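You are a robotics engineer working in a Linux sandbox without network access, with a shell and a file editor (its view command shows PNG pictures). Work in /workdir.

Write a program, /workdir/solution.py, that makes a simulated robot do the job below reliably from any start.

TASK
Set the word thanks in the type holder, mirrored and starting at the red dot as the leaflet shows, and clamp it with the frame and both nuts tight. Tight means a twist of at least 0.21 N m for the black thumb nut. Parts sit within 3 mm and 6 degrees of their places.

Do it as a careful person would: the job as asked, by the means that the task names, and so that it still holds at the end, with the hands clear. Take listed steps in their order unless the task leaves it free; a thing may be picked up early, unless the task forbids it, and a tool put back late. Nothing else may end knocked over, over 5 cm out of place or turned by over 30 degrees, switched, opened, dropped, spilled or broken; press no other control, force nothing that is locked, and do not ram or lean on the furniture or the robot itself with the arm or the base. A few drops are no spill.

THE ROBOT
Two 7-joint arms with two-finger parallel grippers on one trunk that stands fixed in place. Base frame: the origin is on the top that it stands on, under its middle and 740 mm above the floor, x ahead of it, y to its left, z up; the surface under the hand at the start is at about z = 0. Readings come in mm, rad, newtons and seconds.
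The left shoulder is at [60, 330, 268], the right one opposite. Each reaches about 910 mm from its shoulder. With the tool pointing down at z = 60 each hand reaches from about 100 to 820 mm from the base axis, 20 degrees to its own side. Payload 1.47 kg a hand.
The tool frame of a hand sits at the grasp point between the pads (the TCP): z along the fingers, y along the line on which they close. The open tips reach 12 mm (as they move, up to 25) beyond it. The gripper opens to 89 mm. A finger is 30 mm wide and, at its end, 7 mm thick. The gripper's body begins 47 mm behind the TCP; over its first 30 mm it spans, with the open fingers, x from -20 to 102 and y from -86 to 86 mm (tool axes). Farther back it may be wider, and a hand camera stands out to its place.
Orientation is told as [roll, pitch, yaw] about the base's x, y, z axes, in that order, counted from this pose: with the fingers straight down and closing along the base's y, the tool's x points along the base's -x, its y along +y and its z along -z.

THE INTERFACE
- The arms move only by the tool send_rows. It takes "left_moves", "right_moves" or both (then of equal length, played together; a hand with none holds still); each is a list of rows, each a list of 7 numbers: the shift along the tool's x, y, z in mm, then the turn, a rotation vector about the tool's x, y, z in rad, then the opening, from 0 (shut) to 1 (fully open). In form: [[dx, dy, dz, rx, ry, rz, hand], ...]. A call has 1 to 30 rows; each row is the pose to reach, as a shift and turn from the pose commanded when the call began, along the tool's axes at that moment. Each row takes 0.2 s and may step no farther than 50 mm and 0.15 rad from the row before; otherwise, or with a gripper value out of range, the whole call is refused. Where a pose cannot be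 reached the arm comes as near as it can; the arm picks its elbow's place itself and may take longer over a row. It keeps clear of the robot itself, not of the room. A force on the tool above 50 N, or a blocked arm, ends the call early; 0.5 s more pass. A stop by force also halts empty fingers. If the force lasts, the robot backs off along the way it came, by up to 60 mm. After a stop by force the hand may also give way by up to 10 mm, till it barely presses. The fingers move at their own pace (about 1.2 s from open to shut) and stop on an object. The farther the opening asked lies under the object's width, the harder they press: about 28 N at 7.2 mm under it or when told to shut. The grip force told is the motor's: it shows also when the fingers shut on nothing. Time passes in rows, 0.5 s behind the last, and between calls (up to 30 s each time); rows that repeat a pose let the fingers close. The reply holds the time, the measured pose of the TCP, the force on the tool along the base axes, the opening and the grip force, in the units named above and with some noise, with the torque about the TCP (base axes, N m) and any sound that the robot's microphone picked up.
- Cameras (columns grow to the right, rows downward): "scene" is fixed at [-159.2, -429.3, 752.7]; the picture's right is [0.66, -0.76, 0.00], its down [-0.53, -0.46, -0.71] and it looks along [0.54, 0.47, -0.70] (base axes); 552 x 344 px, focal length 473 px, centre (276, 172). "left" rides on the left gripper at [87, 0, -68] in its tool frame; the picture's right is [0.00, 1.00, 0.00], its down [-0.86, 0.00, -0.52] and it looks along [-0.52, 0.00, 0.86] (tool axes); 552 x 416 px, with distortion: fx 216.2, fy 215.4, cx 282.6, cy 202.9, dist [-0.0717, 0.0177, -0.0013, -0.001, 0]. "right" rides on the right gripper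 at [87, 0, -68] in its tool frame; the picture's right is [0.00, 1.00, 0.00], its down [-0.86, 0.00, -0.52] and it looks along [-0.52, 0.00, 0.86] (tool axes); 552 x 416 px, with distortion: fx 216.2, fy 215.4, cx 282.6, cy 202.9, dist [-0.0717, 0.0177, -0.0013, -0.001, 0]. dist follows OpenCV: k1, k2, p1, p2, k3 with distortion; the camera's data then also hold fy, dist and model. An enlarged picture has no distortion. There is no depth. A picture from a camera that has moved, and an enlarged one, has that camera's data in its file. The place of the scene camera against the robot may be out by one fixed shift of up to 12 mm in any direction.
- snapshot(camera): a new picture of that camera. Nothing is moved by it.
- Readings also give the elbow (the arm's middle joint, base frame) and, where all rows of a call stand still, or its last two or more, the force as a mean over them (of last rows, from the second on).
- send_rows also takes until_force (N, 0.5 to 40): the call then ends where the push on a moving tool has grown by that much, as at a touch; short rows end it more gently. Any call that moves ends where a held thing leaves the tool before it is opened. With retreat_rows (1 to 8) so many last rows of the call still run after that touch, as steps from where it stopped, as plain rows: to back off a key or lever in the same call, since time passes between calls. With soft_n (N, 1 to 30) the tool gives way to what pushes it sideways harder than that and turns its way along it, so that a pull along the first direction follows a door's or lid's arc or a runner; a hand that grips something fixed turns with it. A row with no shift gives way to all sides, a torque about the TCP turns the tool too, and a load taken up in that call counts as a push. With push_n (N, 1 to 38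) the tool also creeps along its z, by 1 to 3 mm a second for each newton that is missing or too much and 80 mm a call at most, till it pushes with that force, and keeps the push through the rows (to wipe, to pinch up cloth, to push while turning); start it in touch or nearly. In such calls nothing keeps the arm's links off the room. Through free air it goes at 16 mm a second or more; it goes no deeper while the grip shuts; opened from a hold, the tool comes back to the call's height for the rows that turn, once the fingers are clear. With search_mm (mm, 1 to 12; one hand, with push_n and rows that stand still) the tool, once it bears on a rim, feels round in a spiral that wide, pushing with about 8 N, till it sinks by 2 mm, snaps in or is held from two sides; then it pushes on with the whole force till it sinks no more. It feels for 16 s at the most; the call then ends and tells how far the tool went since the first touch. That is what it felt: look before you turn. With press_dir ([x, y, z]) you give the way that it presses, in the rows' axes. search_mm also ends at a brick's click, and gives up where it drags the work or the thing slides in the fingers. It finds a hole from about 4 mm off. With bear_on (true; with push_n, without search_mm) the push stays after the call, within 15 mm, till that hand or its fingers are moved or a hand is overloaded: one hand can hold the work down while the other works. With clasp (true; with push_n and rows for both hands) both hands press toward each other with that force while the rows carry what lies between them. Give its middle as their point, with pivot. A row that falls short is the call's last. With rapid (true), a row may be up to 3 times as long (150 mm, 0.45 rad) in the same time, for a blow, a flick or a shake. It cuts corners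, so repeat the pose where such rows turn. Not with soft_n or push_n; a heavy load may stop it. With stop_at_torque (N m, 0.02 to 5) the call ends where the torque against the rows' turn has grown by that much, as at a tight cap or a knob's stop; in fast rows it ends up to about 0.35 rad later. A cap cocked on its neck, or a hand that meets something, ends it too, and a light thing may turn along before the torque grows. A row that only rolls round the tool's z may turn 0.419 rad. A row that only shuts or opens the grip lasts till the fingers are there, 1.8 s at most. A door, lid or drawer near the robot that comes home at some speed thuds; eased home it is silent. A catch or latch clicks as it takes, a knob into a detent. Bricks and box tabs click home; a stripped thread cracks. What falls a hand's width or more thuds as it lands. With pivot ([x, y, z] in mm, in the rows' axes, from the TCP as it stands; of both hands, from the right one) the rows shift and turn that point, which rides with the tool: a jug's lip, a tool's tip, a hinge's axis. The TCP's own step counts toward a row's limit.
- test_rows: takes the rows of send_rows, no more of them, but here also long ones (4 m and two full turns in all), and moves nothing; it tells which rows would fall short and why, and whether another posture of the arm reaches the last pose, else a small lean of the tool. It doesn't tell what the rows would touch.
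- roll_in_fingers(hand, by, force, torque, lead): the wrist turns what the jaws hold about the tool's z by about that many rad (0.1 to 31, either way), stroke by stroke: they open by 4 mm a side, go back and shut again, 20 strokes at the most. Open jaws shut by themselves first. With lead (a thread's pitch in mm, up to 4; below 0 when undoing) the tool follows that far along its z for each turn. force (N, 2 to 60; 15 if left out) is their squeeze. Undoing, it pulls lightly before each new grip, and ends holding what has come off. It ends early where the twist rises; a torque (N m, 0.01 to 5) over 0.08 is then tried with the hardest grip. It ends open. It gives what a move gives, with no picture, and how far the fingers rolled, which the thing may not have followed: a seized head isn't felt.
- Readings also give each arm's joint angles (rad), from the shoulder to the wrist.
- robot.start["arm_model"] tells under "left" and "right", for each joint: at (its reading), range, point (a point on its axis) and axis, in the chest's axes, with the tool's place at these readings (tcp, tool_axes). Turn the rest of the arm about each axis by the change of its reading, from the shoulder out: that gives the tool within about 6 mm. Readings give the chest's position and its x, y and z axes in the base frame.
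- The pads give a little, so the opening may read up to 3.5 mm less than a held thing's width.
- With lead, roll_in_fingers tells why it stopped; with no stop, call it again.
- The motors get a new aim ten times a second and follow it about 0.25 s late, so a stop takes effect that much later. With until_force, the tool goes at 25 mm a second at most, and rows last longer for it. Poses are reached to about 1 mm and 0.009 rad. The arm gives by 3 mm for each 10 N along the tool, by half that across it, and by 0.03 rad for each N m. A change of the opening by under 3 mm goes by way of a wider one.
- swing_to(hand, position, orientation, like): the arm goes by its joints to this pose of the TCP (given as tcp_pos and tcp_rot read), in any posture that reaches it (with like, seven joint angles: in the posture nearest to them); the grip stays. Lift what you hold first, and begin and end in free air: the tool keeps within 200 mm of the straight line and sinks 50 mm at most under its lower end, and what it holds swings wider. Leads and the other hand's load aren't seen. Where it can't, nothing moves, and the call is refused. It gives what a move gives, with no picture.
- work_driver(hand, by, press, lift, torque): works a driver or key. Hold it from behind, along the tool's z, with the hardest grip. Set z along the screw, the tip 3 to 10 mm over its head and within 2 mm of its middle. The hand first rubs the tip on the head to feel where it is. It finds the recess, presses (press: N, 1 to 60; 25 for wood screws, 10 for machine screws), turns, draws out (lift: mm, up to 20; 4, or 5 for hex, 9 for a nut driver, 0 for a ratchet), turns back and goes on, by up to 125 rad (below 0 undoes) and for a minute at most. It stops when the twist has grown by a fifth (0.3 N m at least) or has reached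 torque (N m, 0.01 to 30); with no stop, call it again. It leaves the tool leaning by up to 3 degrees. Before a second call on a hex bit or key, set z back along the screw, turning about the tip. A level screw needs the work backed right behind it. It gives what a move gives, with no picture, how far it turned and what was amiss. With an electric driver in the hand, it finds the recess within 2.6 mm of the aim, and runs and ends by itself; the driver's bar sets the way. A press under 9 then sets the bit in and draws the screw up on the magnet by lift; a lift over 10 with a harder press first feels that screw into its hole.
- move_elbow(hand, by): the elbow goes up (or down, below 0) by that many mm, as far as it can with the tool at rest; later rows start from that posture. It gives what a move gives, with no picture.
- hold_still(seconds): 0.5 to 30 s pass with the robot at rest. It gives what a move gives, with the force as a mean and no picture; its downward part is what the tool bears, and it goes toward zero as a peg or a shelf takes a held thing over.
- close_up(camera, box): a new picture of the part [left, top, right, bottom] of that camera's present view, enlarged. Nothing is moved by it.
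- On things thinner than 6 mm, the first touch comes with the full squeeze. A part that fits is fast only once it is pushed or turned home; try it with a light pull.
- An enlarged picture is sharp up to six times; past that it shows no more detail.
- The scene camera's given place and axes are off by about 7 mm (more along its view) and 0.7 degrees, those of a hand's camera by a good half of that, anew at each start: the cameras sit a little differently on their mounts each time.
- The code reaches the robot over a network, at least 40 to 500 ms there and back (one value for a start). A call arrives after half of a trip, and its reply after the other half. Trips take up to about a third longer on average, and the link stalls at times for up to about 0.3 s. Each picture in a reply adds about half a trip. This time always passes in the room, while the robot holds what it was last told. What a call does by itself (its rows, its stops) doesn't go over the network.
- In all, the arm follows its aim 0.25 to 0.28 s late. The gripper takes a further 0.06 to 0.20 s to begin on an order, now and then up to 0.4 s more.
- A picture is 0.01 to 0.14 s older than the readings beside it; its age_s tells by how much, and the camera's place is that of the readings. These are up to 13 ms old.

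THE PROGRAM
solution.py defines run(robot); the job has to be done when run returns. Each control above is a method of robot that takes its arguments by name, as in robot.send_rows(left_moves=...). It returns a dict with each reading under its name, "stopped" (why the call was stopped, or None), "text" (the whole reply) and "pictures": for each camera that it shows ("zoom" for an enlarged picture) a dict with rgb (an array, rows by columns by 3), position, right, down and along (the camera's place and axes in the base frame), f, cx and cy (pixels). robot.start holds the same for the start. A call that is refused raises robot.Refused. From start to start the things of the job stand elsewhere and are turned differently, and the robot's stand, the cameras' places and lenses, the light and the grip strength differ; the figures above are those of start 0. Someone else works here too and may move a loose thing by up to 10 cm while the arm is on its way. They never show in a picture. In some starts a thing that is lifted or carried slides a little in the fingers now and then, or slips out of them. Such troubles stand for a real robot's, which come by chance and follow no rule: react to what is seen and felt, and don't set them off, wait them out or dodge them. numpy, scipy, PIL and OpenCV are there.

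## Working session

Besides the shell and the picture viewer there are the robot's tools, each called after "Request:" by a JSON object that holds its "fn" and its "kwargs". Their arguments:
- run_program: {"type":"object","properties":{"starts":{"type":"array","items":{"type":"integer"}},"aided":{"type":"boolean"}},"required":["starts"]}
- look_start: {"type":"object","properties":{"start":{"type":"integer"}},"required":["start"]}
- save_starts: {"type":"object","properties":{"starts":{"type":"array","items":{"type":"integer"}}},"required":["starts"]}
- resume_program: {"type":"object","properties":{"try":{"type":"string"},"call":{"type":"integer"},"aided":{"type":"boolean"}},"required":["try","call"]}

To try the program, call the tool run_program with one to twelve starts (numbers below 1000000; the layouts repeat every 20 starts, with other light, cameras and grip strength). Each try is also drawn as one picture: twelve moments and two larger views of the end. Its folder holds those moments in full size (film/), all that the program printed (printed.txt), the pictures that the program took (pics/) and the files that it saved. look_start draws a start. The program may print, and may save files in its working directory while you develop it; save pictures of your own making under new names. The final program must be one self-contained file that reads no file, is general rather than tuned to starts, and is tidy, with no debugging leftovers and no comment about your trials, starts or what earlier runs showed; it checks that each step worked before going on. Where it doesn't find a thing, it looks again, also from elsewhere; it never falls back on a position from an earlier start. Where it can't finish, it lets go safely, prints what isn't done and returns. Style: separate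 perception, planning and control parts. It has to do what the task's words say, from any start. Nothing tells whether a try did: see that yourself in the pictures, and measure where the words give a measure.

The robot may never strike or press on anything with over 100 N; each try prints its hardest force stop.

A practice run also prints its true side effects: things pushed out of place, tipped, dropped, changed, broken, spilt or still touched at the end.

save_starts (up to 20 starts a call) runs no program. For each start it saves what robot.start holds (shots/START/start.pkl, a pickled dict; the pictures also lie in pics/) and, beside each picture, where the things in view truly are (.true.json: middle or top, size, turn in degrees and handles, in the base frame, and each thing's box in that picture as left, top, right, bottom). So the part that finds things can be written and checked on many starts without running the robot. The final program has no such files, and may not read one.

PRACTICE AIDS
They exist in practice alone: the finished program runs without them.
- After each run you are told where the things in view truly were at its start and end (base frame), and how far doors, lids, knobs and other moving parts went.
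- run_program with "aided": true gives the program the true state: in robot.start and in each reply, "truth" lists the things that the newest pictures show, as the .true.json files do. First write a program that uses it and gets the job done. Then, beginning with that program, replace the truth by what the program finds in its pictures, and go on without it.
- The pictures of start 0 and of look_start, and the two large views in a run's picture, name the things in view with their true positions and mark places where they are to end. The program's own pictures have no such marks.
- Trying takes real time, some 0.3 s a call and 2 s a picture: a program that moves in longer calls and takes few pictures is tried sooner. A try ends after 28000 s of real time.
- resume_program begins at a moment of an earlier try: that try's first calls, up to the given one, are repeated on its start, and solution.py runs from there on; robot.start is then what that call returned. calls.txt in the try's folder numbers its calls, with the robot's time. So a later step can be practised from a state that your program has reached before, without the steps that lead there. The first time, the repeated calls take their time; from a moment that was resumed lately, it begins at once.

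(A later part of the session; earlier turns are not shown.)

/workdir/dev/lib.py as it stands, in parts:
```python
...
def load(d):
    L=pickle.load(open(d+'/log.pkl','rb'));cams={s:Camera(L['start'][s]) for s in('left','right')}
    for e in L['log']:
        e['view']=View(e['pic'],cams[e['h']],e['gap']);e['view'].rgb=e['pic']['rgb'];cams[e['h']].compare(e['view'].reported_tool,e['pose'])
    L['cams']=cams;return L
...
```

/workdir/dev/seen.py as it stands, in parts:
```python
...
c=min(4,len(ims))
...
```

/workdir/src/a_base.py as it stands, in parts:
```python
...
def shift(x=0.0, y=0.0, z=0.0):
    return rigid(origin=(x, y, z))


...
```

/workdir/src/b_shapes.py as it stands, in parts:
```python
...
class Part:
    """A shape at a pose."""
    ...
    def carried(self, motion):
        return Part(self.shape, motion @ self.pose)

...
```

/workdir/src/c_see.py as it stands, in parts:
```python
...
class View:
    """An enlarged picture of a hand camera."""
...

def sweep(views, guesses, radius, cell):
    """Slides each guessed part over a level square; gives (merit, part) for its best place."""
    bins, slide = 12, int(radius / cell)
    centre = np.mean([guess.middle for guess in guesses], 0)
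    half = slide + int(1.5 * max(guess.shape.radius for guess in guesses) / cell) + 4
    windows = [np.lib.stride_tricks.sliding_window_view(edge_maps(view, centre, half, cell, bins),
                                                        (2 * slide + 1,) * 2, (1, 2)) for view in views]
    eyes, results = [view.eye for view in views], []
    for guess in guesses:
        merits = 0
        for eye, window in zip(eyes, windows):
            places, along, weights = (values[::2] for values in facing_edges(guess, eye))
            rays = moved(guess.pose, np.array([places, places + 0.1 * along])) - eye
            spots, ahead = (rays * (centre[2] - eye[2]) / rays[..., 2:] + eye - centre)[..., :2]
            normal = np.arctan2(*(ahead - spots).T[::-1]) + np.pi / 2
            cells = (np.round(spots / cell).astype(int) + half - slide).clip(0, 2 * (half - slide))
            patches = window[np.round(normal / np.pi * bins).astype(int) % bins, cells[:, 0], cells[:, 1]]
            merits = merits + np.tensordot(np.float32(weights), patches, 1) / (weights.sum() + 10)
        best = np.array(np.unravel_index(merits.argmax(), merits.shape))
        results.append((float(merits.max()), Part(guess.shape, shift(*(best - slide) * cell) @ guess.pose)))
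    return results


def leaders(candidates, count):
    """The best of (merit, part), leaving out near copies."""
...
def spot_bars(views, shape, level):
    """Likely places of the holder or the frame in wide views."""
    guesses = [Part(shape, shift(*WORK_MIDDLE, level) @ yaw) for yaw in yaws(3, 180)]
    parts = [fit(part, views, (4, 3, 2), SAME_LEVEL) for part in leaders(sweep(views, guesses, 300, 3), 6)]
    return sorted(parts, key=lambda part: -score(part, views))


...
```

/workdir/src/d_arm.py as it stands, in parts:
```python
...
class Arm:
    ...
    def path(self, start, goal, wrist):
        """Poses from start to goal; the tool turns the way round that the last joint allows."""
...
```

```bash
            raise Setback(f"the {seat.shape.name} cannot be seated as it is held")
        self.travel(hand, tool_for(*offset))
        self.measure_load(hand)
        self.measure_holder(hand)
        return tool_for

    def seat_letter(self, hand, seat):
        """Lowers the type into the pocket a little off the row, then slides it up to it."""
        packed, over_wall = (POCKET_LENGTH - ROW_LENGTH) / 2, WALL_TOP - PLATE_TOP + 3
        for _ in range(4):
            tool_for = self.hover(hand, seat, (-3.5, 0, LETTER_HEIGHT + 10))
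            hand.move(tool_for(-3.5, 0, LETTER_HEIGHT + 4), stride=10)
            if not hand.feel(tool_for(-3.5, 0, over_wall), 6, stride=4):
                hand.feel(tool_for(-0.3, 0, over_wall), 6)
                hand.trim(tool_for(-0.3, 0, over_wall))
                hand.feel(tool_for(-0.3, 0, -1) @ inverse(tool_for(-0.3, 0, over_wall)) @ hand.aim, 8, stride=1.5)
                hand.rest()
                if abs(to_step(inverse(tool_for()) @ hand.pose)[2]) < 1.8:
                    hand.feel(tool_for(packed + 0.8), 6, stride=0.7)
                    hand.move(tool_for(packed - 0.2))
                    return self.release(hand)
            hand.move(hand.aim @ shift(z=-15), stride=10)
        raise Setback(f"the {seat.shape.name} does not go into the holder")

    def seat_frame(self, hand, seat):
        """Lowers the frame's window over the letters and its holes over the studs."""
        over_letters = PLATE_TOP + LETTER_HEIGHT - BOSS_TOP + 2
        for _ in range(6):
            tool_for = self.hover(hand, seat, (0, 0, over_letters + 8))
            hand.move(tool_for(z=over_letters), stride=4)
            hand.trim(tool_for(z=over_letters), 0.3, lever=STUD_X)
            hand.feel(tool_for(z=-1) @ inverse(tool_for(z=over_letters)) @ hand.aim, 7, stride=1.2)
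            hand.rest()
            if abs(to_step(inverse(tool_for()) @ hand.pose)[2]) < 2:
                return self.release(hand)
            hand.move(tool_for(z=over_letters), stride=4)
        raise Setback("the frame does not go over the letters")

    def confirm(self, hand, seat):
        """Checks by sight that a part sits in its seat."""
        scene = self.scene
        scene.fill(seat, seat.carried(scene.holder.pose))
        try:
            self.measure_holder(hand)
        finally:
            scene.fill(seat, None)
        expected = seat.carried(scene.holder.pose)
        view = hand.look(expected.corners, 10)
        quality, part = best_match([view], [expected], 4, [scene.holder])
        if quality < LIKELY or length(part.middle - expected.middle) > 2.5 or apart(part.pose, expected.pose)[1] > 4:
            raise Setback(f"the {seat.shape.name} does not sit in its place")
        scene.fill(seat, best_match([view], [expected], 3, [scene.holder], SAME_LEVEL)[1])

    def fill(self, seat):
        hand = self.fetch(seat)
        (self.seat_frame if seat.shape is FRAME else self.seat_letter)(hand, seat)
        self.confirm(hand, seat)

    def work(self):
        self.prepare()
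        self.survey()
        for seat in (*LETTER_SEATS, FRAME_SEAT):
            self.fill(seat)


def run(robot):
    Job(robot).work()
E
python3 - <<'E'
s=open('/workdir/src/f_hand.py').read()
a=s.index('    def look(')
s=s[:a]+'''    def raise_elbow(self):
        """Brings an elbow that has swung out back up."""
        joints = self.arm.solve(self.pose)
        sag = 0 if joints is None else self.arm.forearm(joints)[0, 2] - self.value("elbow")[2]
        if sag > 15:
            self.reading = self.robot.move_elbow(hand=self.side, by=float(sag - 6))
            self.aim, self.settled = self.pose, False

    def view(self, box):
        reply = self.robot.close_up(camera=self.side, box=box)
        view = View(reply["pictures"]["zoom"], self.camera, self.gap)
        self.camera.compare(view.reported_tool, self.pose)
        return view

    def look(self, points, margin):
        """An enlarged picture round the points."""
        self.rest()
        return self.view(self.camera.box(self.pose, points, margin))

    def overview(self):
        self.rest()
        return self.view([0, 0, *map(int, self.camera.size)])
'''
open('/workdir/src/f_hand.py','w').write(s)
E
cat > dev/z_debug.py <<'E'


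# ---- development instrumentation ----
import pickle as _pk, traceback as _tb, time as _time, sys as _sys
np.set_printoptions(precision=1,suppress=True,linewidth=200)
_F=[None];_N=[0];_J=[None];_K=[0];_TR=[None]
def _log(*a):
    if _F[0] is None:_F[0]=open('log.txt','w')
    print(*a,file=_F[0],flush=True)
def _st(p): return to_step(p)*[1,1,1,57.3,57.3,57.3]
class _R:
    def __init__(s,r): s._r=r
    def __getattr__(s,k):
        f=getattr(s._r,k)
        if k in('start','Refused'):return f
        def g(**kw):
            r=f(**kw);_N[0]+=1
            if r.get('truth'):_TR[0]=r['truth']
            fr=_sys._getframe(1);h=fr.f_locals.get('self');sd=getattr(h,'side',kw.get('hand'));who=[]
            while fr and len(who)<4:
                if fr.f_code.co_name[0] not in '_<' and fr.f_code.co_name!='send':who.append(fr.f_code.co_name)
                fr=fr.f_back
            if k=='test_rows':
                if 'every row' not in r['text']:_log(_N[0],'TEST',r['text'][:300].replace('\n',' '))
            elif k!='close_up' and sd:
                extra=[l for l in r['text'].split('\n') if not l.startswith(('left_','right_','chest','clock'))]
                _log(_N[0],'%.0f'%r['clock'],'<'.join(who[:2]),sd[0],np.array(r[sd+'_tcp_pos']),'F',np.array(r[sd+'_force']),'Tz',r[sd+'_wrist_torque'][2],'gap',r[sd+'_finger_gap'],r[sd+'_grip_force'],'j',np.array(r[sd+'_joint angles'])[[2,3,6]] if 'travel' in who[:2] else '',' | '.join(extra)[:400])
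            return r
        return g
_vi=View.__init__
def _vinit(s,p,c,g):_vi(s,p,c,g);s.rgb=p['rgb'];s.n=_N[0];s.pic={k:v for k,v in p.items() if k!='rgb'}
View.__init__=_vinit
def _draw(view,p,text):
    im=np.ascontiguousarray(view.rgb).copy();pl,_,w=facing_edges(p,view.eye)
    for (u,v),ww in zip(view.pixels(moved(p.pose,pl)),w):
        if abs(u)+abs(v)<1e4:cv2.circle(im,(int(u*16),int(v*16)),12,(255,0,0) if ww>.45 else (0,255,255),-1,cv2.LINE_AA,4)
    cv2.putText(im,text,(4,16),0,0.55,(255,0,0),2);return im
_IM=[]
def _wrap(name):
    f=globals()[name]
    def _g(views,*a,**k):
        _K[0]+=1;t0=_time.process_time()
        try:q,p=f(views,*a,**k)
        finally:_K[0]-=1
        if not _K[0]:
            who=_sys._getframe(1).f_code.co_name;v=views[0];H=_J[0].scene.holder
            rel=inverse(v.tool)@p.pose@DOWN if who=='measure_load' else inverse(H.pose)@p.pose if H and who not in('inspect','find_small_things') else p.pose
            tr=[t for t in _TR[0] or [] if length(np.array(t['centre'])[:2]-p.middle[:2])<12 and p.shape.name.lower() in t['name']]
            _log(_N[0],'  SEE',who,p.shape.name,'%.2f'%q,_st(rel),'tilt %.1f'%tilt(rel),'cpu %.1f'%(_time.process_time()-t0),*[('err',p.middle-t['centre']) for t in tr])
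            _IM.append(dict(n=v.n,who=who,name=p.shape.name,q=q,pose=p.pose,jpg=cv2.imencode('.jpg',_draw(v,p,'%d %s %s %.2f'%(v.n,who,p.shape.name,q))[...,::-1],[1,80])[1],pic=v.pic,gap=v.gap,mount=v.camera.mount,offset=v.camera.offset))
        return q,p
    globals()[name]=_g
for _n in('best_match','identify','settle_holder'):_wrap(_n)
_si=Setback.__init__
def _sinit(s,*a):_si(s,*a);_log(_N[0],'SETBACK',*a)
Setback.__init__=_sinit
_nm=Planner.next_move
def _next(s,part,seat):
    t0=_time.process_time();m=_nm(s,part,seat);_log(_N[0],'PLAN',part.shape.name,part.middle,m.hand.side,'cost %.2f'%m.cost,'w',m.grip.width,'weak %.2f'%m.grip.weakness,'tooltilt %.0f'%tilt(part.pose@m.grip.tool@DOWN),None if m.goal is None else (m.goal[:3,3],round(tilt(m.goal))),'cpu %.1f'%(_time.process_time()-t0));return m
Planner.next_move=_next
_ji=Job.__init__
def _jinit(s,r):_J[0]=s;_ji(s,r)
Job.__init__=_jinit
_run=run
def run(robot):
    try:_run(_R(robot))
    except BaseException as e:_log(_tb.format_exc());print('CRASH',repr(e)[:200])
    finally:
        _log('END cpu',_time.process_time());_pk.dump(_IM,open('seen.pkl','wb'))
E
cat > dev/build.sh <<'E'
#!/bin/bash
# build.sh [extra dev files]  (no args: final build)
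cd /workdir; cat src/*.py "$@" > solution.py; python3 -c "import solution" && wc -l solution.py; rm -rf __pycache__
E
cat > dev/seen.py <<'E'
import sys,pickle,cv2,numpy as np
# seen.py rundir n... | who
S=pickle.load(open(sys.argv[1]+'/seen.pkl','rb'));a=sys.argv[2:]
ims=[cv2.resize(cv2.imdecode(s['jpg'],1),(480,362),interpolation=cv2.INTER_AREA) for s in S if str(s['n']) in a or s['who'] in a][:12]
c=min(4,len(ims))
while len(ims)%c:ims.append(ims[0]*0)
cv2.imwrite('/workdir/dev/m.png',np.vstack([np.hstack(ims[k:k+c]) for k in range(0,len(ims),c)]))
E
chmod +x dev/build.sh; dev/build.sh dev/z_debug.py
```

```text
1586 solution.py
```

Request:
{"fn": "run_program", "kwargs": {"starts": [0], "aided": true}}

```text
start 0: the program ran to its end; ended at 52 s after 35 calls; force stops 0; side effects: none; picture: runs/011_start0/film.png
truly, at the start (base frame, mm): type holder middle [322.0, 4.0, 30.0], turned -88.0 degrees; letter t type middle [357.0, 155.0, 25.0], turned 7.0 degrees; letter h type middle [266.0, -173.0, 25.0], turned 129.0 degrees; letter a type middle [288.0, 214.0, 25.0], turned 137.0 degrees; letter n type middle [331.0, -203.0, 25.0], turned 18.0 degrees; letter k type middle [422.0, 245.0, 25.0], turned -11.0 degrees; letter s type middle [221.0, 236.0, 25.0], turned -110.0 degrees; blue clamp frame middle [447.0, 8.0, 21.0], turned -88.0 degrees; black thumb nut middle [398.0, -148.0, 15.0], turned 16.0 degrees; black thumb nut middle [408.0, -269.0, 15.0], turned -13.0 degrees; type project board middle [362.0, 5.0, 9.0], turned -88.0 degrees; leaflet middle [639.0, -3.0, 133.0], turned -90.0 degrees
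truly, at the end (base frame, mm): type holder middle [322.0, 4.0, 30.0], turned -88.0 degrees; letter t type middle [357.0, 155.0, 25.0], turned 7.0 degrees; letter h type middle [266.0, -173.0, 25.0], turned 129.0 degrees; letter a type middle [288.0, 214.0, 25.0], turned 137.0 degrees; letter n type middle [331.0, -203.0, 25.0], turned 18.0 degrees; letter k type middle [422.0, 245.0, 25.0], turned -11.0 degrees; letter s type middle [221.0, 236.0, 25.0], turned -110.0 degrees; blue clamp frame middle [447.0, 8.0, 21.0], turned -88.0 degrees; black thumb nut middle [398.0, -148.0, 15.0], turned 16.0 degrees; black thumb nut middle [408.0, -269.0, 15.0], turned -13.0 degrees; type project board middle [362.0, 5.0, 9.0], turned -88.0 degrees; leaflet middle [639.0, -3.0, 133.0], turned -90.0 degrees
CRASH Setback('the holder with its red dot was not found')
```

```bash
cd /workdir && cut -c1-260 runs/011_start0/log.txt | grep -v '^ ' | grep -v 'rest<' | head -40; python3 dev/seen.py runs/011_start0 '<genexpr>'
```

```text
1 2 move<prepare l [279.7 169.7 299.6] F [0.5 0.2 0.3] Tz 0.0 gap 88.8 0.0 j  left joints allow a turn about the tool's z of: [2.094, -5.934]
2 4 move<prepare r [ 279.9 -171.   298.7] F [-1.2  0.4  0.2] Tz 0.01 gap 88.6 0.0 j  right joints allow a turn about the tool's z of: [6.283, -2.094]
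4 8 move<travel l [280.4 170.  299.7] F [-0.1  0.5 -0.3] Tz 0.01 gap 88.8 0.0 j [ 0.2  2.4 -1.1] left joints allow a turn about the tool's z of: [3.665, -4.363]
5 10 set_gap<prepare l [280.3 170.  299.4] F [ 0.  -0.9 -0.9] Tz -0.01 gap 21.6 0.0 j  left joints allow a turn about the tool's z of: [3.665, -4.363]
8 14 set_gap<prepare l [280.3 170.  299.3] F [-0.7 -0.5 -0.3] Tz 0.03 gap 88.9 0.1 j  left joints allow a turn about the tool's z of: [3.665, -4.363]
12 20 move<travel r [ 280.4 -169.6  299.6] F [-0.5 -0.8 -0.7] Tz 0.02 gap 88.6 0.1 j [-0.2  2.4 -0.8] right joints allow a turn about the tool's z of: [4.887, -3.665]
13 22 set_gap<prepare r [ 280.4 -169.6  299.5] F [-0.6 -0.4  0.5] Tz -0.01 gap 22.1 0.1 j  right joints allow a turn about the tool's z of: [4.887, -3.665]
16 27 set_gap<prepare r [ 280.4 -169.7  299.5] F [-0.7  0.4 -0.3] Tz 0.0 gap 88.8 0.0 j  right joints allow a turn about the tool's z of: [4.887, -3.665]
20 33 move<travel l [299.9 169.4 300.2] F [0.5 0.4 0.3] Tz 0.01 gap 88.9 0.2 j [0.5 2.5 0.2] left joints allow a turn about the tool's z of: [5.061, -2.793]
21 34 raise_elbow<travel l [299.8 169.6 299.8] F [1.3 0.2 0.9] Tz 0.0 gap 88.9 0.1 j [0.3 2.5 0.4] 
22 36 set_gap<survey l [299.9 169.8 299.8] F [-0.6  1.   0. ] Tz 0.01 gap 88.9 0.0 j  left joints allow a turn about the tool's z of: [5.061, -3.316]
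24 40 move<travel r [ 300.  -170.3  300.6] F [ 0.3  0.5 -0.9] Tz -0.04 gap 88.8 0.0 j [0.2 2.5 0.6] right joints allow a turn about the tool's z of: [3.316, -5.061]
25 41 set_gap<survey r [ 300.  -170.2  300.7] F [ 0.5 -0.1  0.1] Tz -0.03 gap 88.8 0.0 j  right joints allow a turn about the tool's z of: [3.316, -5.061]
31   SEE <genexpr> holder 0.05 [450.9   8.3   8.   -0.    0.   89.6] tilt 0.0 cpu 0.2
31   SEE <genexpr> holder 0.08 [451.5   5.9   8.   -0.    0.   93.4] tilt 0.0 cpu 0.1
33   SEE <genexpr> holder 0.04 [478.1  16.2   8.   -0.   -0.  111.4] tilt 0.0 cpu 0.1
33   SEE <genexpr> holder 0.05 [476.5   7.5   8.   -0.   -0.  110.6] tilt 0.0 cpu 0.1
35   SEE <genexpr> holder 0.02 [439.9   5.5   8.   -0.    0.   80.2] tilt 0.0 cpu 0.1
35   SEE <genexpr> holder 0.05 [448.2   6.    8.   -0.    0.   76.5] tilt 0.0 cpu 0.1
35 SETBACK the holder with its red dot was not found
Traceback (most recent call last):
<run_path>.Setback: the holder with its red dot was not found

END cpu 3.361753746
```

View /workdir/dev/m.png

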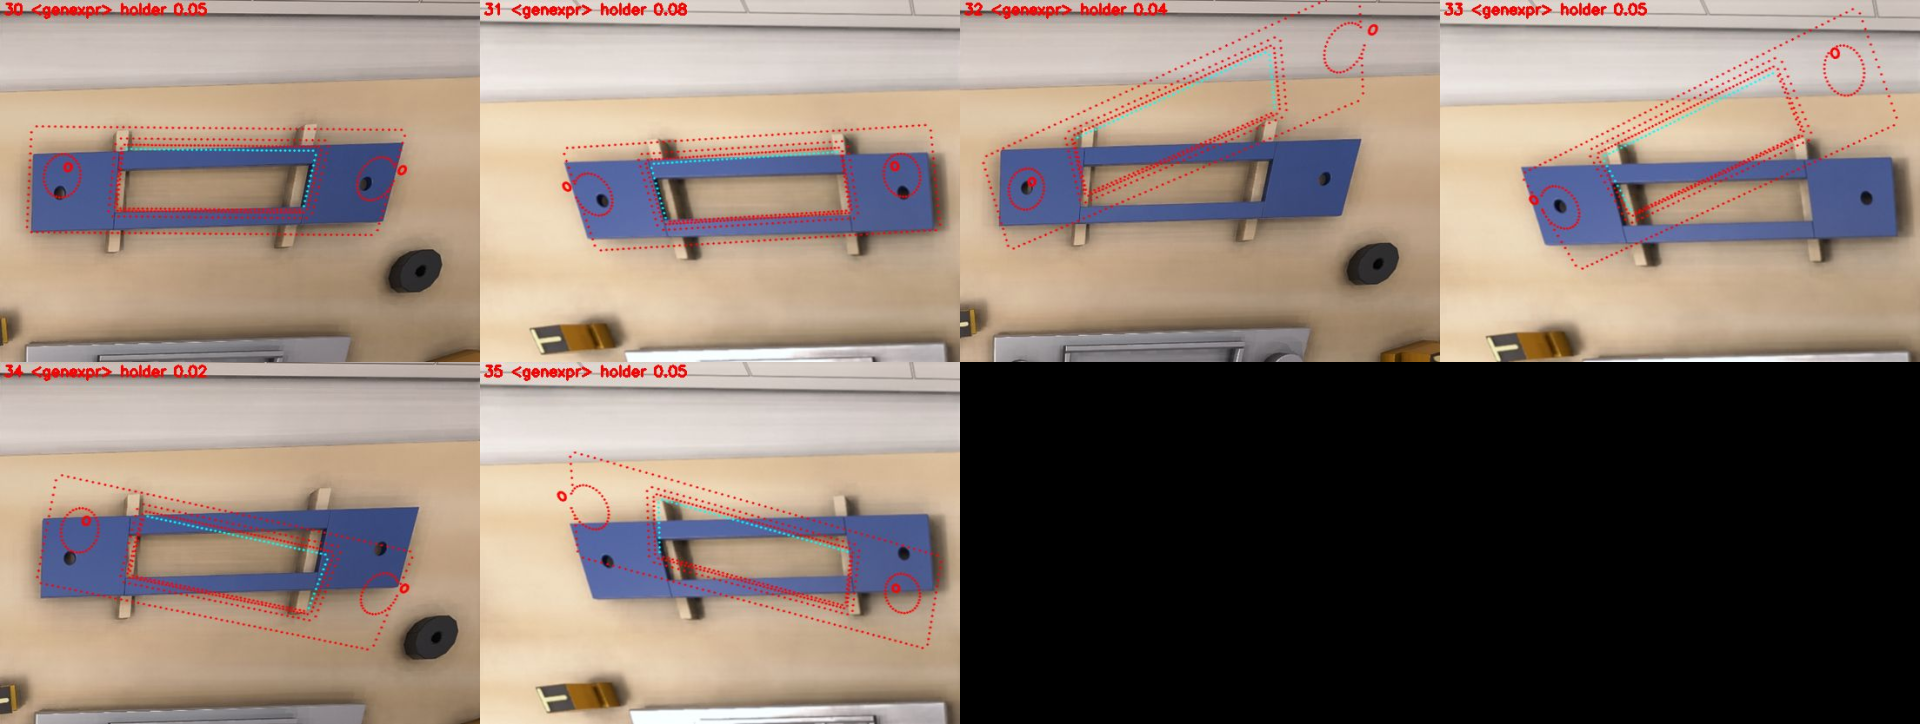

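```bash
cd /workdir && python3 - <<'E'
s=open('src/c_see.py').read()
s=s.replace('''def sweep(views, guesses, radius, cell):
    """Slides each guessed part over a level square; gives (merit, part) for its best place."""''','''def sweep(views, guesses, radius, cell, peaks=1):
    """Slides each guessed part over a level square; gives (merit, part) for its best places."""''')
s=s.replace('''        best = np.array(np.unravel_index(merits.argmax(), merits.shape))
        results.append((float(merits.max()), Part(guess.shape, shift(*(best - slide) * cell) @ guess.pose)))
''','''        for _ in range(peaks):
            row, column = np.unravel_index(merits.argmax(), merits.shape)
            results.append((float(merits.max()), guess.carried(shift((row - slide) * cell, (column - slide) * cell))))
            cv2.circle(merits, (int(column), int(row)), int(45 / cell), 0, -1)
''')
s=s.replace("leaders(sweep(views, guesses, 300, 3), 6)","leaders(sweep(views, guesses, 300, 3, 3), 8)")
open('src/c_see.py','w').write(s)
s=open('dev/z_debug.py').read()
s=s.replace("('left_','right_','chest','clock')","('left_','right_','chest','clock','left joints','right joints')")
s=s.replace("if k!='rgb'}\n","if k!='rgb'};_V.append(dict(n=s.n,pic=s.pic,gap=g,mount=c.mount,offset=c.offset))\n_V=[]\n")
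s=s.replace("_pk.dump(_IM,open('seen.pkl','wb'))","_pk.dump(_IM,open('seen.pkl','wb'));_pk.dump(_V,open('views.pkl','wb'))")
open('dev/z_debug.py','w').write(s)
E
cat >> dev/lib.py <<'E'
def views(d):
    import types
    V=pickle.load(open(d+'/views.pkl','rb'));fs=sorted(glob.glob(d+'/pics/*zoom*.png'),key=lambda f:int(os.path.basename(f).split('_')[0]));o={}
    for v,f in zip(V,fs):
        p=dict(v['pic'],rgb=cv2.imread(f)[...,::-1]);w=View(p,types.SimpleNamespace(mount=v['mount'],offset=v['offset']),v['gap']);w.rgb=p['rgb'];o[v['n']]=w
    return o
E
ls runs/011_start0/pics | tail -4; dev/build.sh dev/z_debug.py
```

```text
041_zoom.json
041_zoom.png
043_zoom.json
043_zoom.png
1589 solution.py
```

Request:
{"fn": "run_program", "kwargs": {"starts": [0], "aided": true}}

```text
start 0: the program ran to its end; ended at 180 s after 120 calls; force stops 0; side effects: none; picture: runs/012_start0/film.png
truly, at the start (base frame, mm): type holder middle [322.0, 4.0, 30.0], turned -88.0 degrees; letter t type middle [357.0, 155.0, 25.0], turned 7.0 degrees; letter h type middle [266.0, -173.0, 25.0], turned 129.0 degrees; letter a type middle [288.0, 214.0, 25.0], turned 137.0 degrees; letter n type middle [331.0, -203.0, 25.0], turned 18.0 degrees; letter k type middle [422.0, 245.0, 25.0], turned -11.0 degrees; letter s type middle [221.0, 236.0, 25.0], turned -110.0 degrees; blue clamp frame middle [447.0, 8.0, 21.0], turned -88.0 degrees; black thumb nut middle [398.0, -148.0, 15.0], turned 16.0 degrees; black thumb nut middle [408.0, -269.0, 15.0], turned -13.0 degrees; type project board middle [362.0, 5.0, 9.0], turned -88.0 degrees; leaflet middle [639.0, -3.0, 133.0], turned -90.0 degrees
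truly, at the end (base frame, mm): type holder middle [322.0, 4.0, 30.0], turned -88.0 degrees; letter t type middle [323.0, -48.0, 37.0], turned -89.0 degrees; letter h type middle [323.0, -27.0, 37.0], turned 91.0 degrees; letter a type middle [288.0, 214.0, 25.0], turned 137.0 degrees; letter n type middle [331.0, -203.0, 25.0], turned 18.0 degrees; letter k type middle [421.0, 245.0, 25.0], turned -11.0 degrees; letter s type middle [221.0, 236.0, 25.0], turned -110.0 degrees; blue clamp frame middle [447.0, 8.0, 21.0], turned -88.0 degrees; black thumb nut middle [398.0, -148.0, 15.0], turned 16.0 degrees; black thumb nut middle [408.0, -269.0, 15.0], turned -13.0 degrees; type project board middle [362.0, 5.0, 9.0], turned -88.0 degrees; leaflet middle [639.0, -3.0, 133.0], turned -90.0 degrees
CRASH Setback('the letter H does not sit in its place')
```

```bash
cd /workdir && cut -c1-230 runs/012_start0/log.txt | grep -v 'rest<look' | tail -n +16 | head -90
```

```text
31   SEE <genexpr> holder 0.89 [321.4   4.6   8.    0.   -0.   91.6] tilt 0.0 cpu 0.1 ('err', array([-0.6,  0.6, -0.5]))
31   SEE <genexpr> holder 0.74 [322.6   4.5   8.   -0.   -0.   91.5] tilt 0.0 cpu 0.1 ('err', array([ 0.6,  0.5, -0.5]))
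32   SEE inspect frame 0.89 [446.9   6.9  14.6  -1.3  -0.   91.4] tilt 1.2 cpu 0.1 ('err', array([-0.1, -1.1, -3.9]))
33   SEE find_small_things letter A 0.95 [285.8 214.6   1.8  -0.3   0.9 136.7] tilt 0.7 cpu 0.5 ('err', array([-2.2,  0.9, -6.2]))
34   SEE find_small_things letter S 0.94 [219.7 236.3   9.1   0.5   0.3  69.3] tilt 0.5 cpu 0.4 ('err', array([-1.1,  0.3,  1.1]))
35   SEE find_small_things letter K 0.96 [420.6 245.4   7.9   1.3   0.1 -10.9] tilt 1.3 cpu 0.4 ('err', array([-1.4,  0.1, -0.1]))
36   SEE find_small_things letter T 0.95 [355.2 154.6  -1.9  -0.4   0.8   7. ] tilt 0.9 cpu 0.3 ('err', array([-1.6, -0.3, -9.9]))
37   SEE find_small_things nut 0.84 [ 408.1 -268.7   10.2   -3.3   -1.2  -13.1] tilt 3.5 cpu 0.2 ('err', array([0. , 0.8, 2.1]))
38   SEE find_small_things letter H 0.94 [ 266.1 -173.1    8.1    0.8   -0.4  129. ] tilt 0.7 cpu 0.2 ('err', array([ 0.2, -0.3,  0.1]))
39   SEE find_small_things nut 0.82 [ 398.8 -147.7    9.5    0.1   -1.3   16.4] tilt 1.3 cpu 0.1 ('err', array([0.7, 0.3, 1.5]))
40   SEE find_small_things letter N 0.94 [ 330.8 -203.     7.2   -0.5    0.7   18.2] tilt 0.9 cpu 0.1 ('err', array([-0.1,  0.2, -0.8]))
40 PLAN letter T [355.4 154.7  15.1] left cost 0.39 w 22.0 weak 0.00 tooltilt 1 None cpu 0.2
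42 62 move<travel r [ 330.4 -383.   250.1] F [-0.2  0.4 -0.3] Tz -0.01 gap 88.8 0.0 j [-0.6  2.6 -1. ] 
43 63 raise_elbow<travel r [ 330.3 -382.9  250. ] F [-0.1 -0.1  0.7] Tz 0.0 gap 88.8 0.2 j [-0.4  2.6 -1.1] 
45 66 move<travel l [345.8 153.  108. ] F [0.1 0.2 1.2] Tz 0.02 gap 31.9 0.1 j [0.5 2.7 0.5] 
47   SEE inspect letter T 0.95 [357.1 154.8   7.7  -0.   -0.9   6.8] tilt 0.9 cpu 0.1 ('err', array([-0.1, -0.2, -0.3]))
47 PLAN letter T [356.9 154.8  24.7] left cost 0.37 w 22.0 weak 0.00 tooltilt 1 None cpu 0.2
49 70 move<travel l [345.  152.4 118. ] F [ 0.2 -0.2  0.4] Tz -0.02 gap 31.9 0.0 j [0.5 2.7 0.5] 
51   SEE inspect letter T 0.95 [356.3 154.9   6.5  -0.2  -0.2   6.9] tilt 0.3 cpu 0.1 ('err', array([-0.7, -0.1, -1.5]))
52 74 move<pick l [345.8 153.3  74.7] F [0.4 0.4 1. ] Tz 0.01 gap 31.9 0.1 j  
53 76 rest<trim l [345.6 153.5  74.2] F [-0.8  0.  -0.2] Tz 0.0 gap 31.9 0.1 j  
54 77 move<trim l [346.8 154.1  75.5] F [-0.3 -0.1  0.3] Tz -0.01 gap 31.9 0.0 j  
55 78 rest<trim l [346.6 154.2  75.3] F [-0.1 -0.4 -0.2] Tz -0.01 gap 31.9 0.0 j  
56 81 feel<pick l [347.1 153.2  48.6] F [ 0.1  0.7 -0.1] Tz -0.03 gap 31.9 0.1 j  
57 82 rest<trim l [347.  153.2  48.5] F [-0.4  0.4 -0.6] Tz 0.01 gap 31.9 0.1 j  
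58 83 move<trim l [346.2 153.7  47.4] F [-0.9  0.1  0. ] Tz 0.0 gap 31.9 0.1 j  
59 85 rest<trim l [346.2 153.9  47.4] F [-0.1 -0.4 -0.2] Tz -0.03 gap 31.9 0.1 j  
60 86 set_gap<pick l [346.3 153.9  47.4] F [-0.2 -0.9  0.2] Tz 0.01 gap 22.1 28.2 j  
61 88 move<pick l [345.2 153.9  76.6] F [-0.1  0.1 -1.7] Tz 0.04 gap 22.1 27.6 j  
63 94 move<travel l [323.  -34.2 107. ] F [-0.4  0.1 -1. ] Tz 0.04 gap 22.1 28.4 j [ 0.6  2.3 -0.5] 
65   SEE measure_load letter T 0.66 [ 10.2   0.   39.5  -0.3  -0.1 179.9] tilt 0.2 cpu 0.1 ('err', array([ 0.3,  0.5, -0.2]))
66   SEE measure_holder holder 0.67 [ 0.2  0.8  0.   0.   0.1 -0.1] tilt 0.1 cpu 0.1 ('err', array([ 0.2,  0.4, -0.5]))
67 98 move<seat_letter l [324.  -33.6  99. ] F [ 0.6 -0.5 -1.1] Tz 0.01 gap 22.1 27.8 j  
68 100 feel<seat_letter l [322.6 -34.4  70.8] F [ 0.2 -0.4 -0.9] Tz 0.03 gap 22.1 27.7 j  
69 102 feel<seat_letter l [323.9 -36.9  70.9] F [ 0.4  0.6 -1.2] Tz 0.03 gap 22.1 27.4 j  
70 104 rest<trim l [323.8 -36.8  70.9] F [ 0.5 -0.2 -1.7] Tz 0.02 gap 22.1 28.3 j  
71 105 move<trim l [323.8 -36.8  70.4] F [-0.9  0.3 -1.3] Tz 0.0 gap 22.1 28.0 j  
72 106 rest<trim l [323.9 -37.   70.5] F [-0.2  0.2 -1.1] Tz 0.03 gap 22.1 27.8 j  
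73 108 move<trim l [323.  -37.4  70.2] F [-0.3  0.  -1.5] Tz 0.0 gap 22.1 27.8 j  
74 110 rest<trim l [323.1 -37.3  70.2] F [-0.5 -0.3 -1.2] Tz 0.0 gap 22.1 28.4 j  
75 111 move<trim l [322.2 -36.6  70.8] F [-0.5 -0.1 -2.1] Tz -0.01 gap 22.1 28.0 j  
76 112 rest<trim l [322.2 -36.7  70.8] F [-0.3  0.  -1.2] Tz 0.0 gap 22.1 28.1 j  
77 113 move<trim l [323.9 -36.6  70.2] F [-0.7  0.4 -1.5] Tz -0.05 gap 22.1 27.9 j  
78 115 rest<trim l [323.8 -36.6  70.2] F [-0.1  0.4 -2.1] Tz -0.01 gap 22.1 27.9 j  
79 116 move<trim l [323.8 -36.6  70.2] F [ 0.4  0.7 -0.9] Tz -0.02 gap 22.1 27.8 j  
80 119 feel<seat_letter l [323.9 -37.1  59.5] F [-1.8  0.2  0.3] Tz 0.0 gap 22.1 27.8 j  stopped in row 9 (left hand): the force on the tool changed by as much as was asked; the commanded pose now lies on the row's line, as far al
81 121 rest<seat_letter l [323.9 -37.1  59.5] F [-0.4  0.5  0. ] Tz -0.02 gap 22.1 27.8 j  
82 122 feel<seat_letter l [322.9 -37.9  59.3] F [0.6 2.  0.8] Tz 0.05 gap 22.1 27.6 j  
83 123 move<seat_letter l [322.8 -37.4  59.3] F [ 0.7 -1.6 -0.6] Tz 0.01 gap 22.1 27.7 j  
84 126 set_gap<release l [322.8 -37.4  59.2] F [0.  0.4 0.2] Tz -0.01 gap 34.4 0.1 j  
85 128 move<release l [323.8 -37.1 130. ] F [0.2 0.2 0.7] Tz -0.02 gap 34.4 0.0 j  
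87   SEE measure_holder holder 0.81 [-0.  -0.2 -0.   0.   0.  -0. ] tilt 0.0 cpu 0.1 ('err', array([0.1, 0.4, 1. ]))
88   SEE confirm letter T 0.90 [51.9 -0.4 11.7 -0.3 -0.2  0.2] tilt 0.4 cpu 0.0 ('err', array([ 0. ,  0.6, -0.3]))
88   SEE confirm letter T 0.93 [51.9 -0.3 12.  -0.  -0.   0. ] tilt 0.0 cpu 0.0 ('err', array([ 0.1,  0.5, -0.1]))
88 PLAN letter H [ 266.2 -173.3   25.1] left cost 0.68 w 22.0 weak 0.00 tooltilt 1 None cpu 0.6
90 134 move<travel l [ 262.  -169.3  118.7] F [-0.3 -0.2 -0.1] Tz -0.01 gap 32.1 0.0 j [0.6 1.9 0.5] 
92   SEE inspect letter H 0.96 [ 265.5 -173.3    8.5    0.4    0.1  129.1] tilt 0.4 cpu 0.1 ('err', array([-0.4, -0.3,  0.5]))
93 138 move<pick l [ 261.  -168.9   76.7] F [-0.1  0.7 -0.6] Tz -0.01 gap 32.1 0.0 j  
94 140 rest<trim l [ 261.3 -168.2   77.3] F [0.9 0.5 0.4] Tz 0.0 gap 32.1 0.0 j  
95 142 feel<pick l [ 261.5 -167.9   49. ] F [-0.4 -0.2 -0.4] Tz 0.03 gap 32.1 0.1 j  
96 144 rest<trim l [ 261.  -168.1   49.9] F [-0.3  0.   0. ] Tz 0.01 gap 32.1 0.1 j  
97 145 set_gap<pick l [ 261.1 -168.1   49.9] F [ 0.  -0.5  0.2] Tz -0.02 gap 22.0 28.3 j  
98 147 move<pick l [ 261.2 -167.9   79.1] F [ 0.3 -0.1 -1.9] Tz 0.02 gap 22.0 27.7 j  
100 151 move<travel l [321.6 -15.2 107.2] F [-0.3  0.9 -1.8] Tz 0.01 gap 22.0 27.8 j [ 0.6  2.3 -0.6] 
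102   SEE measure_load letter H 0.73 [ 7.3 -0.1 41.3  0.5 -0.4  0.1] tilt 0.6 cpu 0.1 ('err', array([ 0.2, -0.1,  1.1]))
103   SEE measure_holder holder 0.79 [ 0.6  0.3 -0.  -0.  -0.1 -0.1] tilt 0.1 cpu 0.1 ('err', array([ 0.4, -0.1,  1. ]))
104 155 move<seat_letter l [322.3 -15.1 100.6] F [-0.5  0.3 -2.9] Tz -0.02 gap 22.0 27.3 j  
105 158 feel<seat_letter l [321.6 -15.4  71.7] F [-0.8 -0.2 -1.6] Tz -0.01 gap 22.0 27.3 j  
106 159 feel<seat_letter l [322.1 -18.9  72. ] F [-0.6  0.3 -1.7] Tz 0.01 gap 22.0 27.3 j  
107 160 rest<trim l [322.2 -18.9  72.1] F [ 0.5  0.1 -1.6] Tz 0.01 gap 22.0 27.6 j  
108 162 move<trim l [322.7 -19.6  72.5] F [-0.2 -0.3 -2.1] Tz 0.0 gap 22.0 28.0 j  
109 163 rest<trim l [322.7 -19.6  72.6] F [-0.1 -1.4 -2.1] Tz -0.02 gap 22.0 28.3 j  
110 164 move<trim l [323.1 -18.9  72.1] F [-0.1 -0.2 -2.4] Tz -0.04 gap 22.0 27.5 j  
111 166 rest<trim l [323.2 -18.8  72.2] F [ 0.  -0.6 -1.6] Tz 0.01 gap 22.0 27.6 j  
112 168 feel<seat_letter l [323.4 -18.4  62.1] F [-1.2  0.2  2.4] Tz 0.0 gap 22.0 28.1 j  
113 170 rest<seat_letter l [323.5 -18.4  62.1] F [-1.7  0.4  3.3] Tz 0.01 gap 22.0 28.3 j  
114 172 feel<seat_letter l [322.6 -19.3  61.8] F [2.9 1.2 0.4] Tz 0.04 gap 22.0 27.7 j  
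115 173 move<seat_letter l [322.6 -19.4  61.8] F [2.6 1.3 0.2] Tz 0.06 gap 22.0 28.2 j  
116 174 set_gap<release l [322.1 -19.6  61.6] F [-0.8 -0.3 -1. ] Tz 0.01 gap 33.4 0.0 j  
117 176 move<release l [323.3 -19.2 131.5] F [-0.3 -0.7  0.7] Tz -0.02 gap 33.4 0.1 j  
119   SEE measure_holder holder 0.83 [-0.  -0.3  0.   0.  -0.   0.1] tilt 0.0 cpu 0.2 ('err', array([ 0. , -0.1,  1. ]))
120   SEE confirm letter H 0.81 [33.8 -1.8 16.2 -2.3 -1.9  1. ] tilt 3.0 cpu 0.0 ('err', array([-1.3, -2.3,  4.1]))
120 SETBACK the letter H does not sit in its place
Traceback (most recent call last):
  File "solution.py", line 1586, in run
    try:_run(_R(robot))
        ~~~~^^^^^^^^^^^
  File "solution.py", line 1519, in run
    Job(robot).work()
    ~~~~~~~~~~~~~~~^^
```

```bash
cd /workdir && python3 dev/seen.py runs/012_start0 33 36 65 66 88 102 119 120; grep '^80 ' runs/012_start0/log.txt | cut -c90-; python3 - <<'E'
exec(open('dev/lib.py').read())
V=views('runs/012_start0')
for n in (33,34,35,36,38,47,51,65,88,119,120):print(n,round(V[n].focal/216.2,2),V[n].centre,V[n].size,end='; ')
E
cat runs/012_start0/pics/$(ls runs/012_start0/pics | tail -2 | head -1) | tr -d ' \n' | cut -c1-700
```

```text
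stopped in row 9 (left hand): the force on the tool changed by as much as was asked; the commanded pose now lies on the row's line, as far along as the tool got
33 8.24 [480.1 532.3] [552 417]; 34 8.8 [595.3 212. ] [552 417]; 35 6.77 [ 611.5 1055.7] [552 417]; 36 7.63 [210.3 800.8] [552 417]; 38 8.62 [246.1 390.1] [552 417]; 47 4.96 [301.3 346.4] [552 417]; 51 4.96 [303.9 346.4] [552 417]; 65 4.23 [299.8  84.8] [552 417]; 88 6.56 [296.2 390.1] [552 417]; 119 1.4 [283.1 259.1] [552 417]; 120 5.99 [300.6 356.5] [552 417]; {"position":[326.8,-106.4,199.6],"right":[-0.9997,-0.0233,0.0061],"down":[-0.0168,0.8568,0.5153],"along":[-0.0173,0.515,-0.8569],"f":1295.2,"cx":300.6,"cy":356.5,"age_s":0.052}
```

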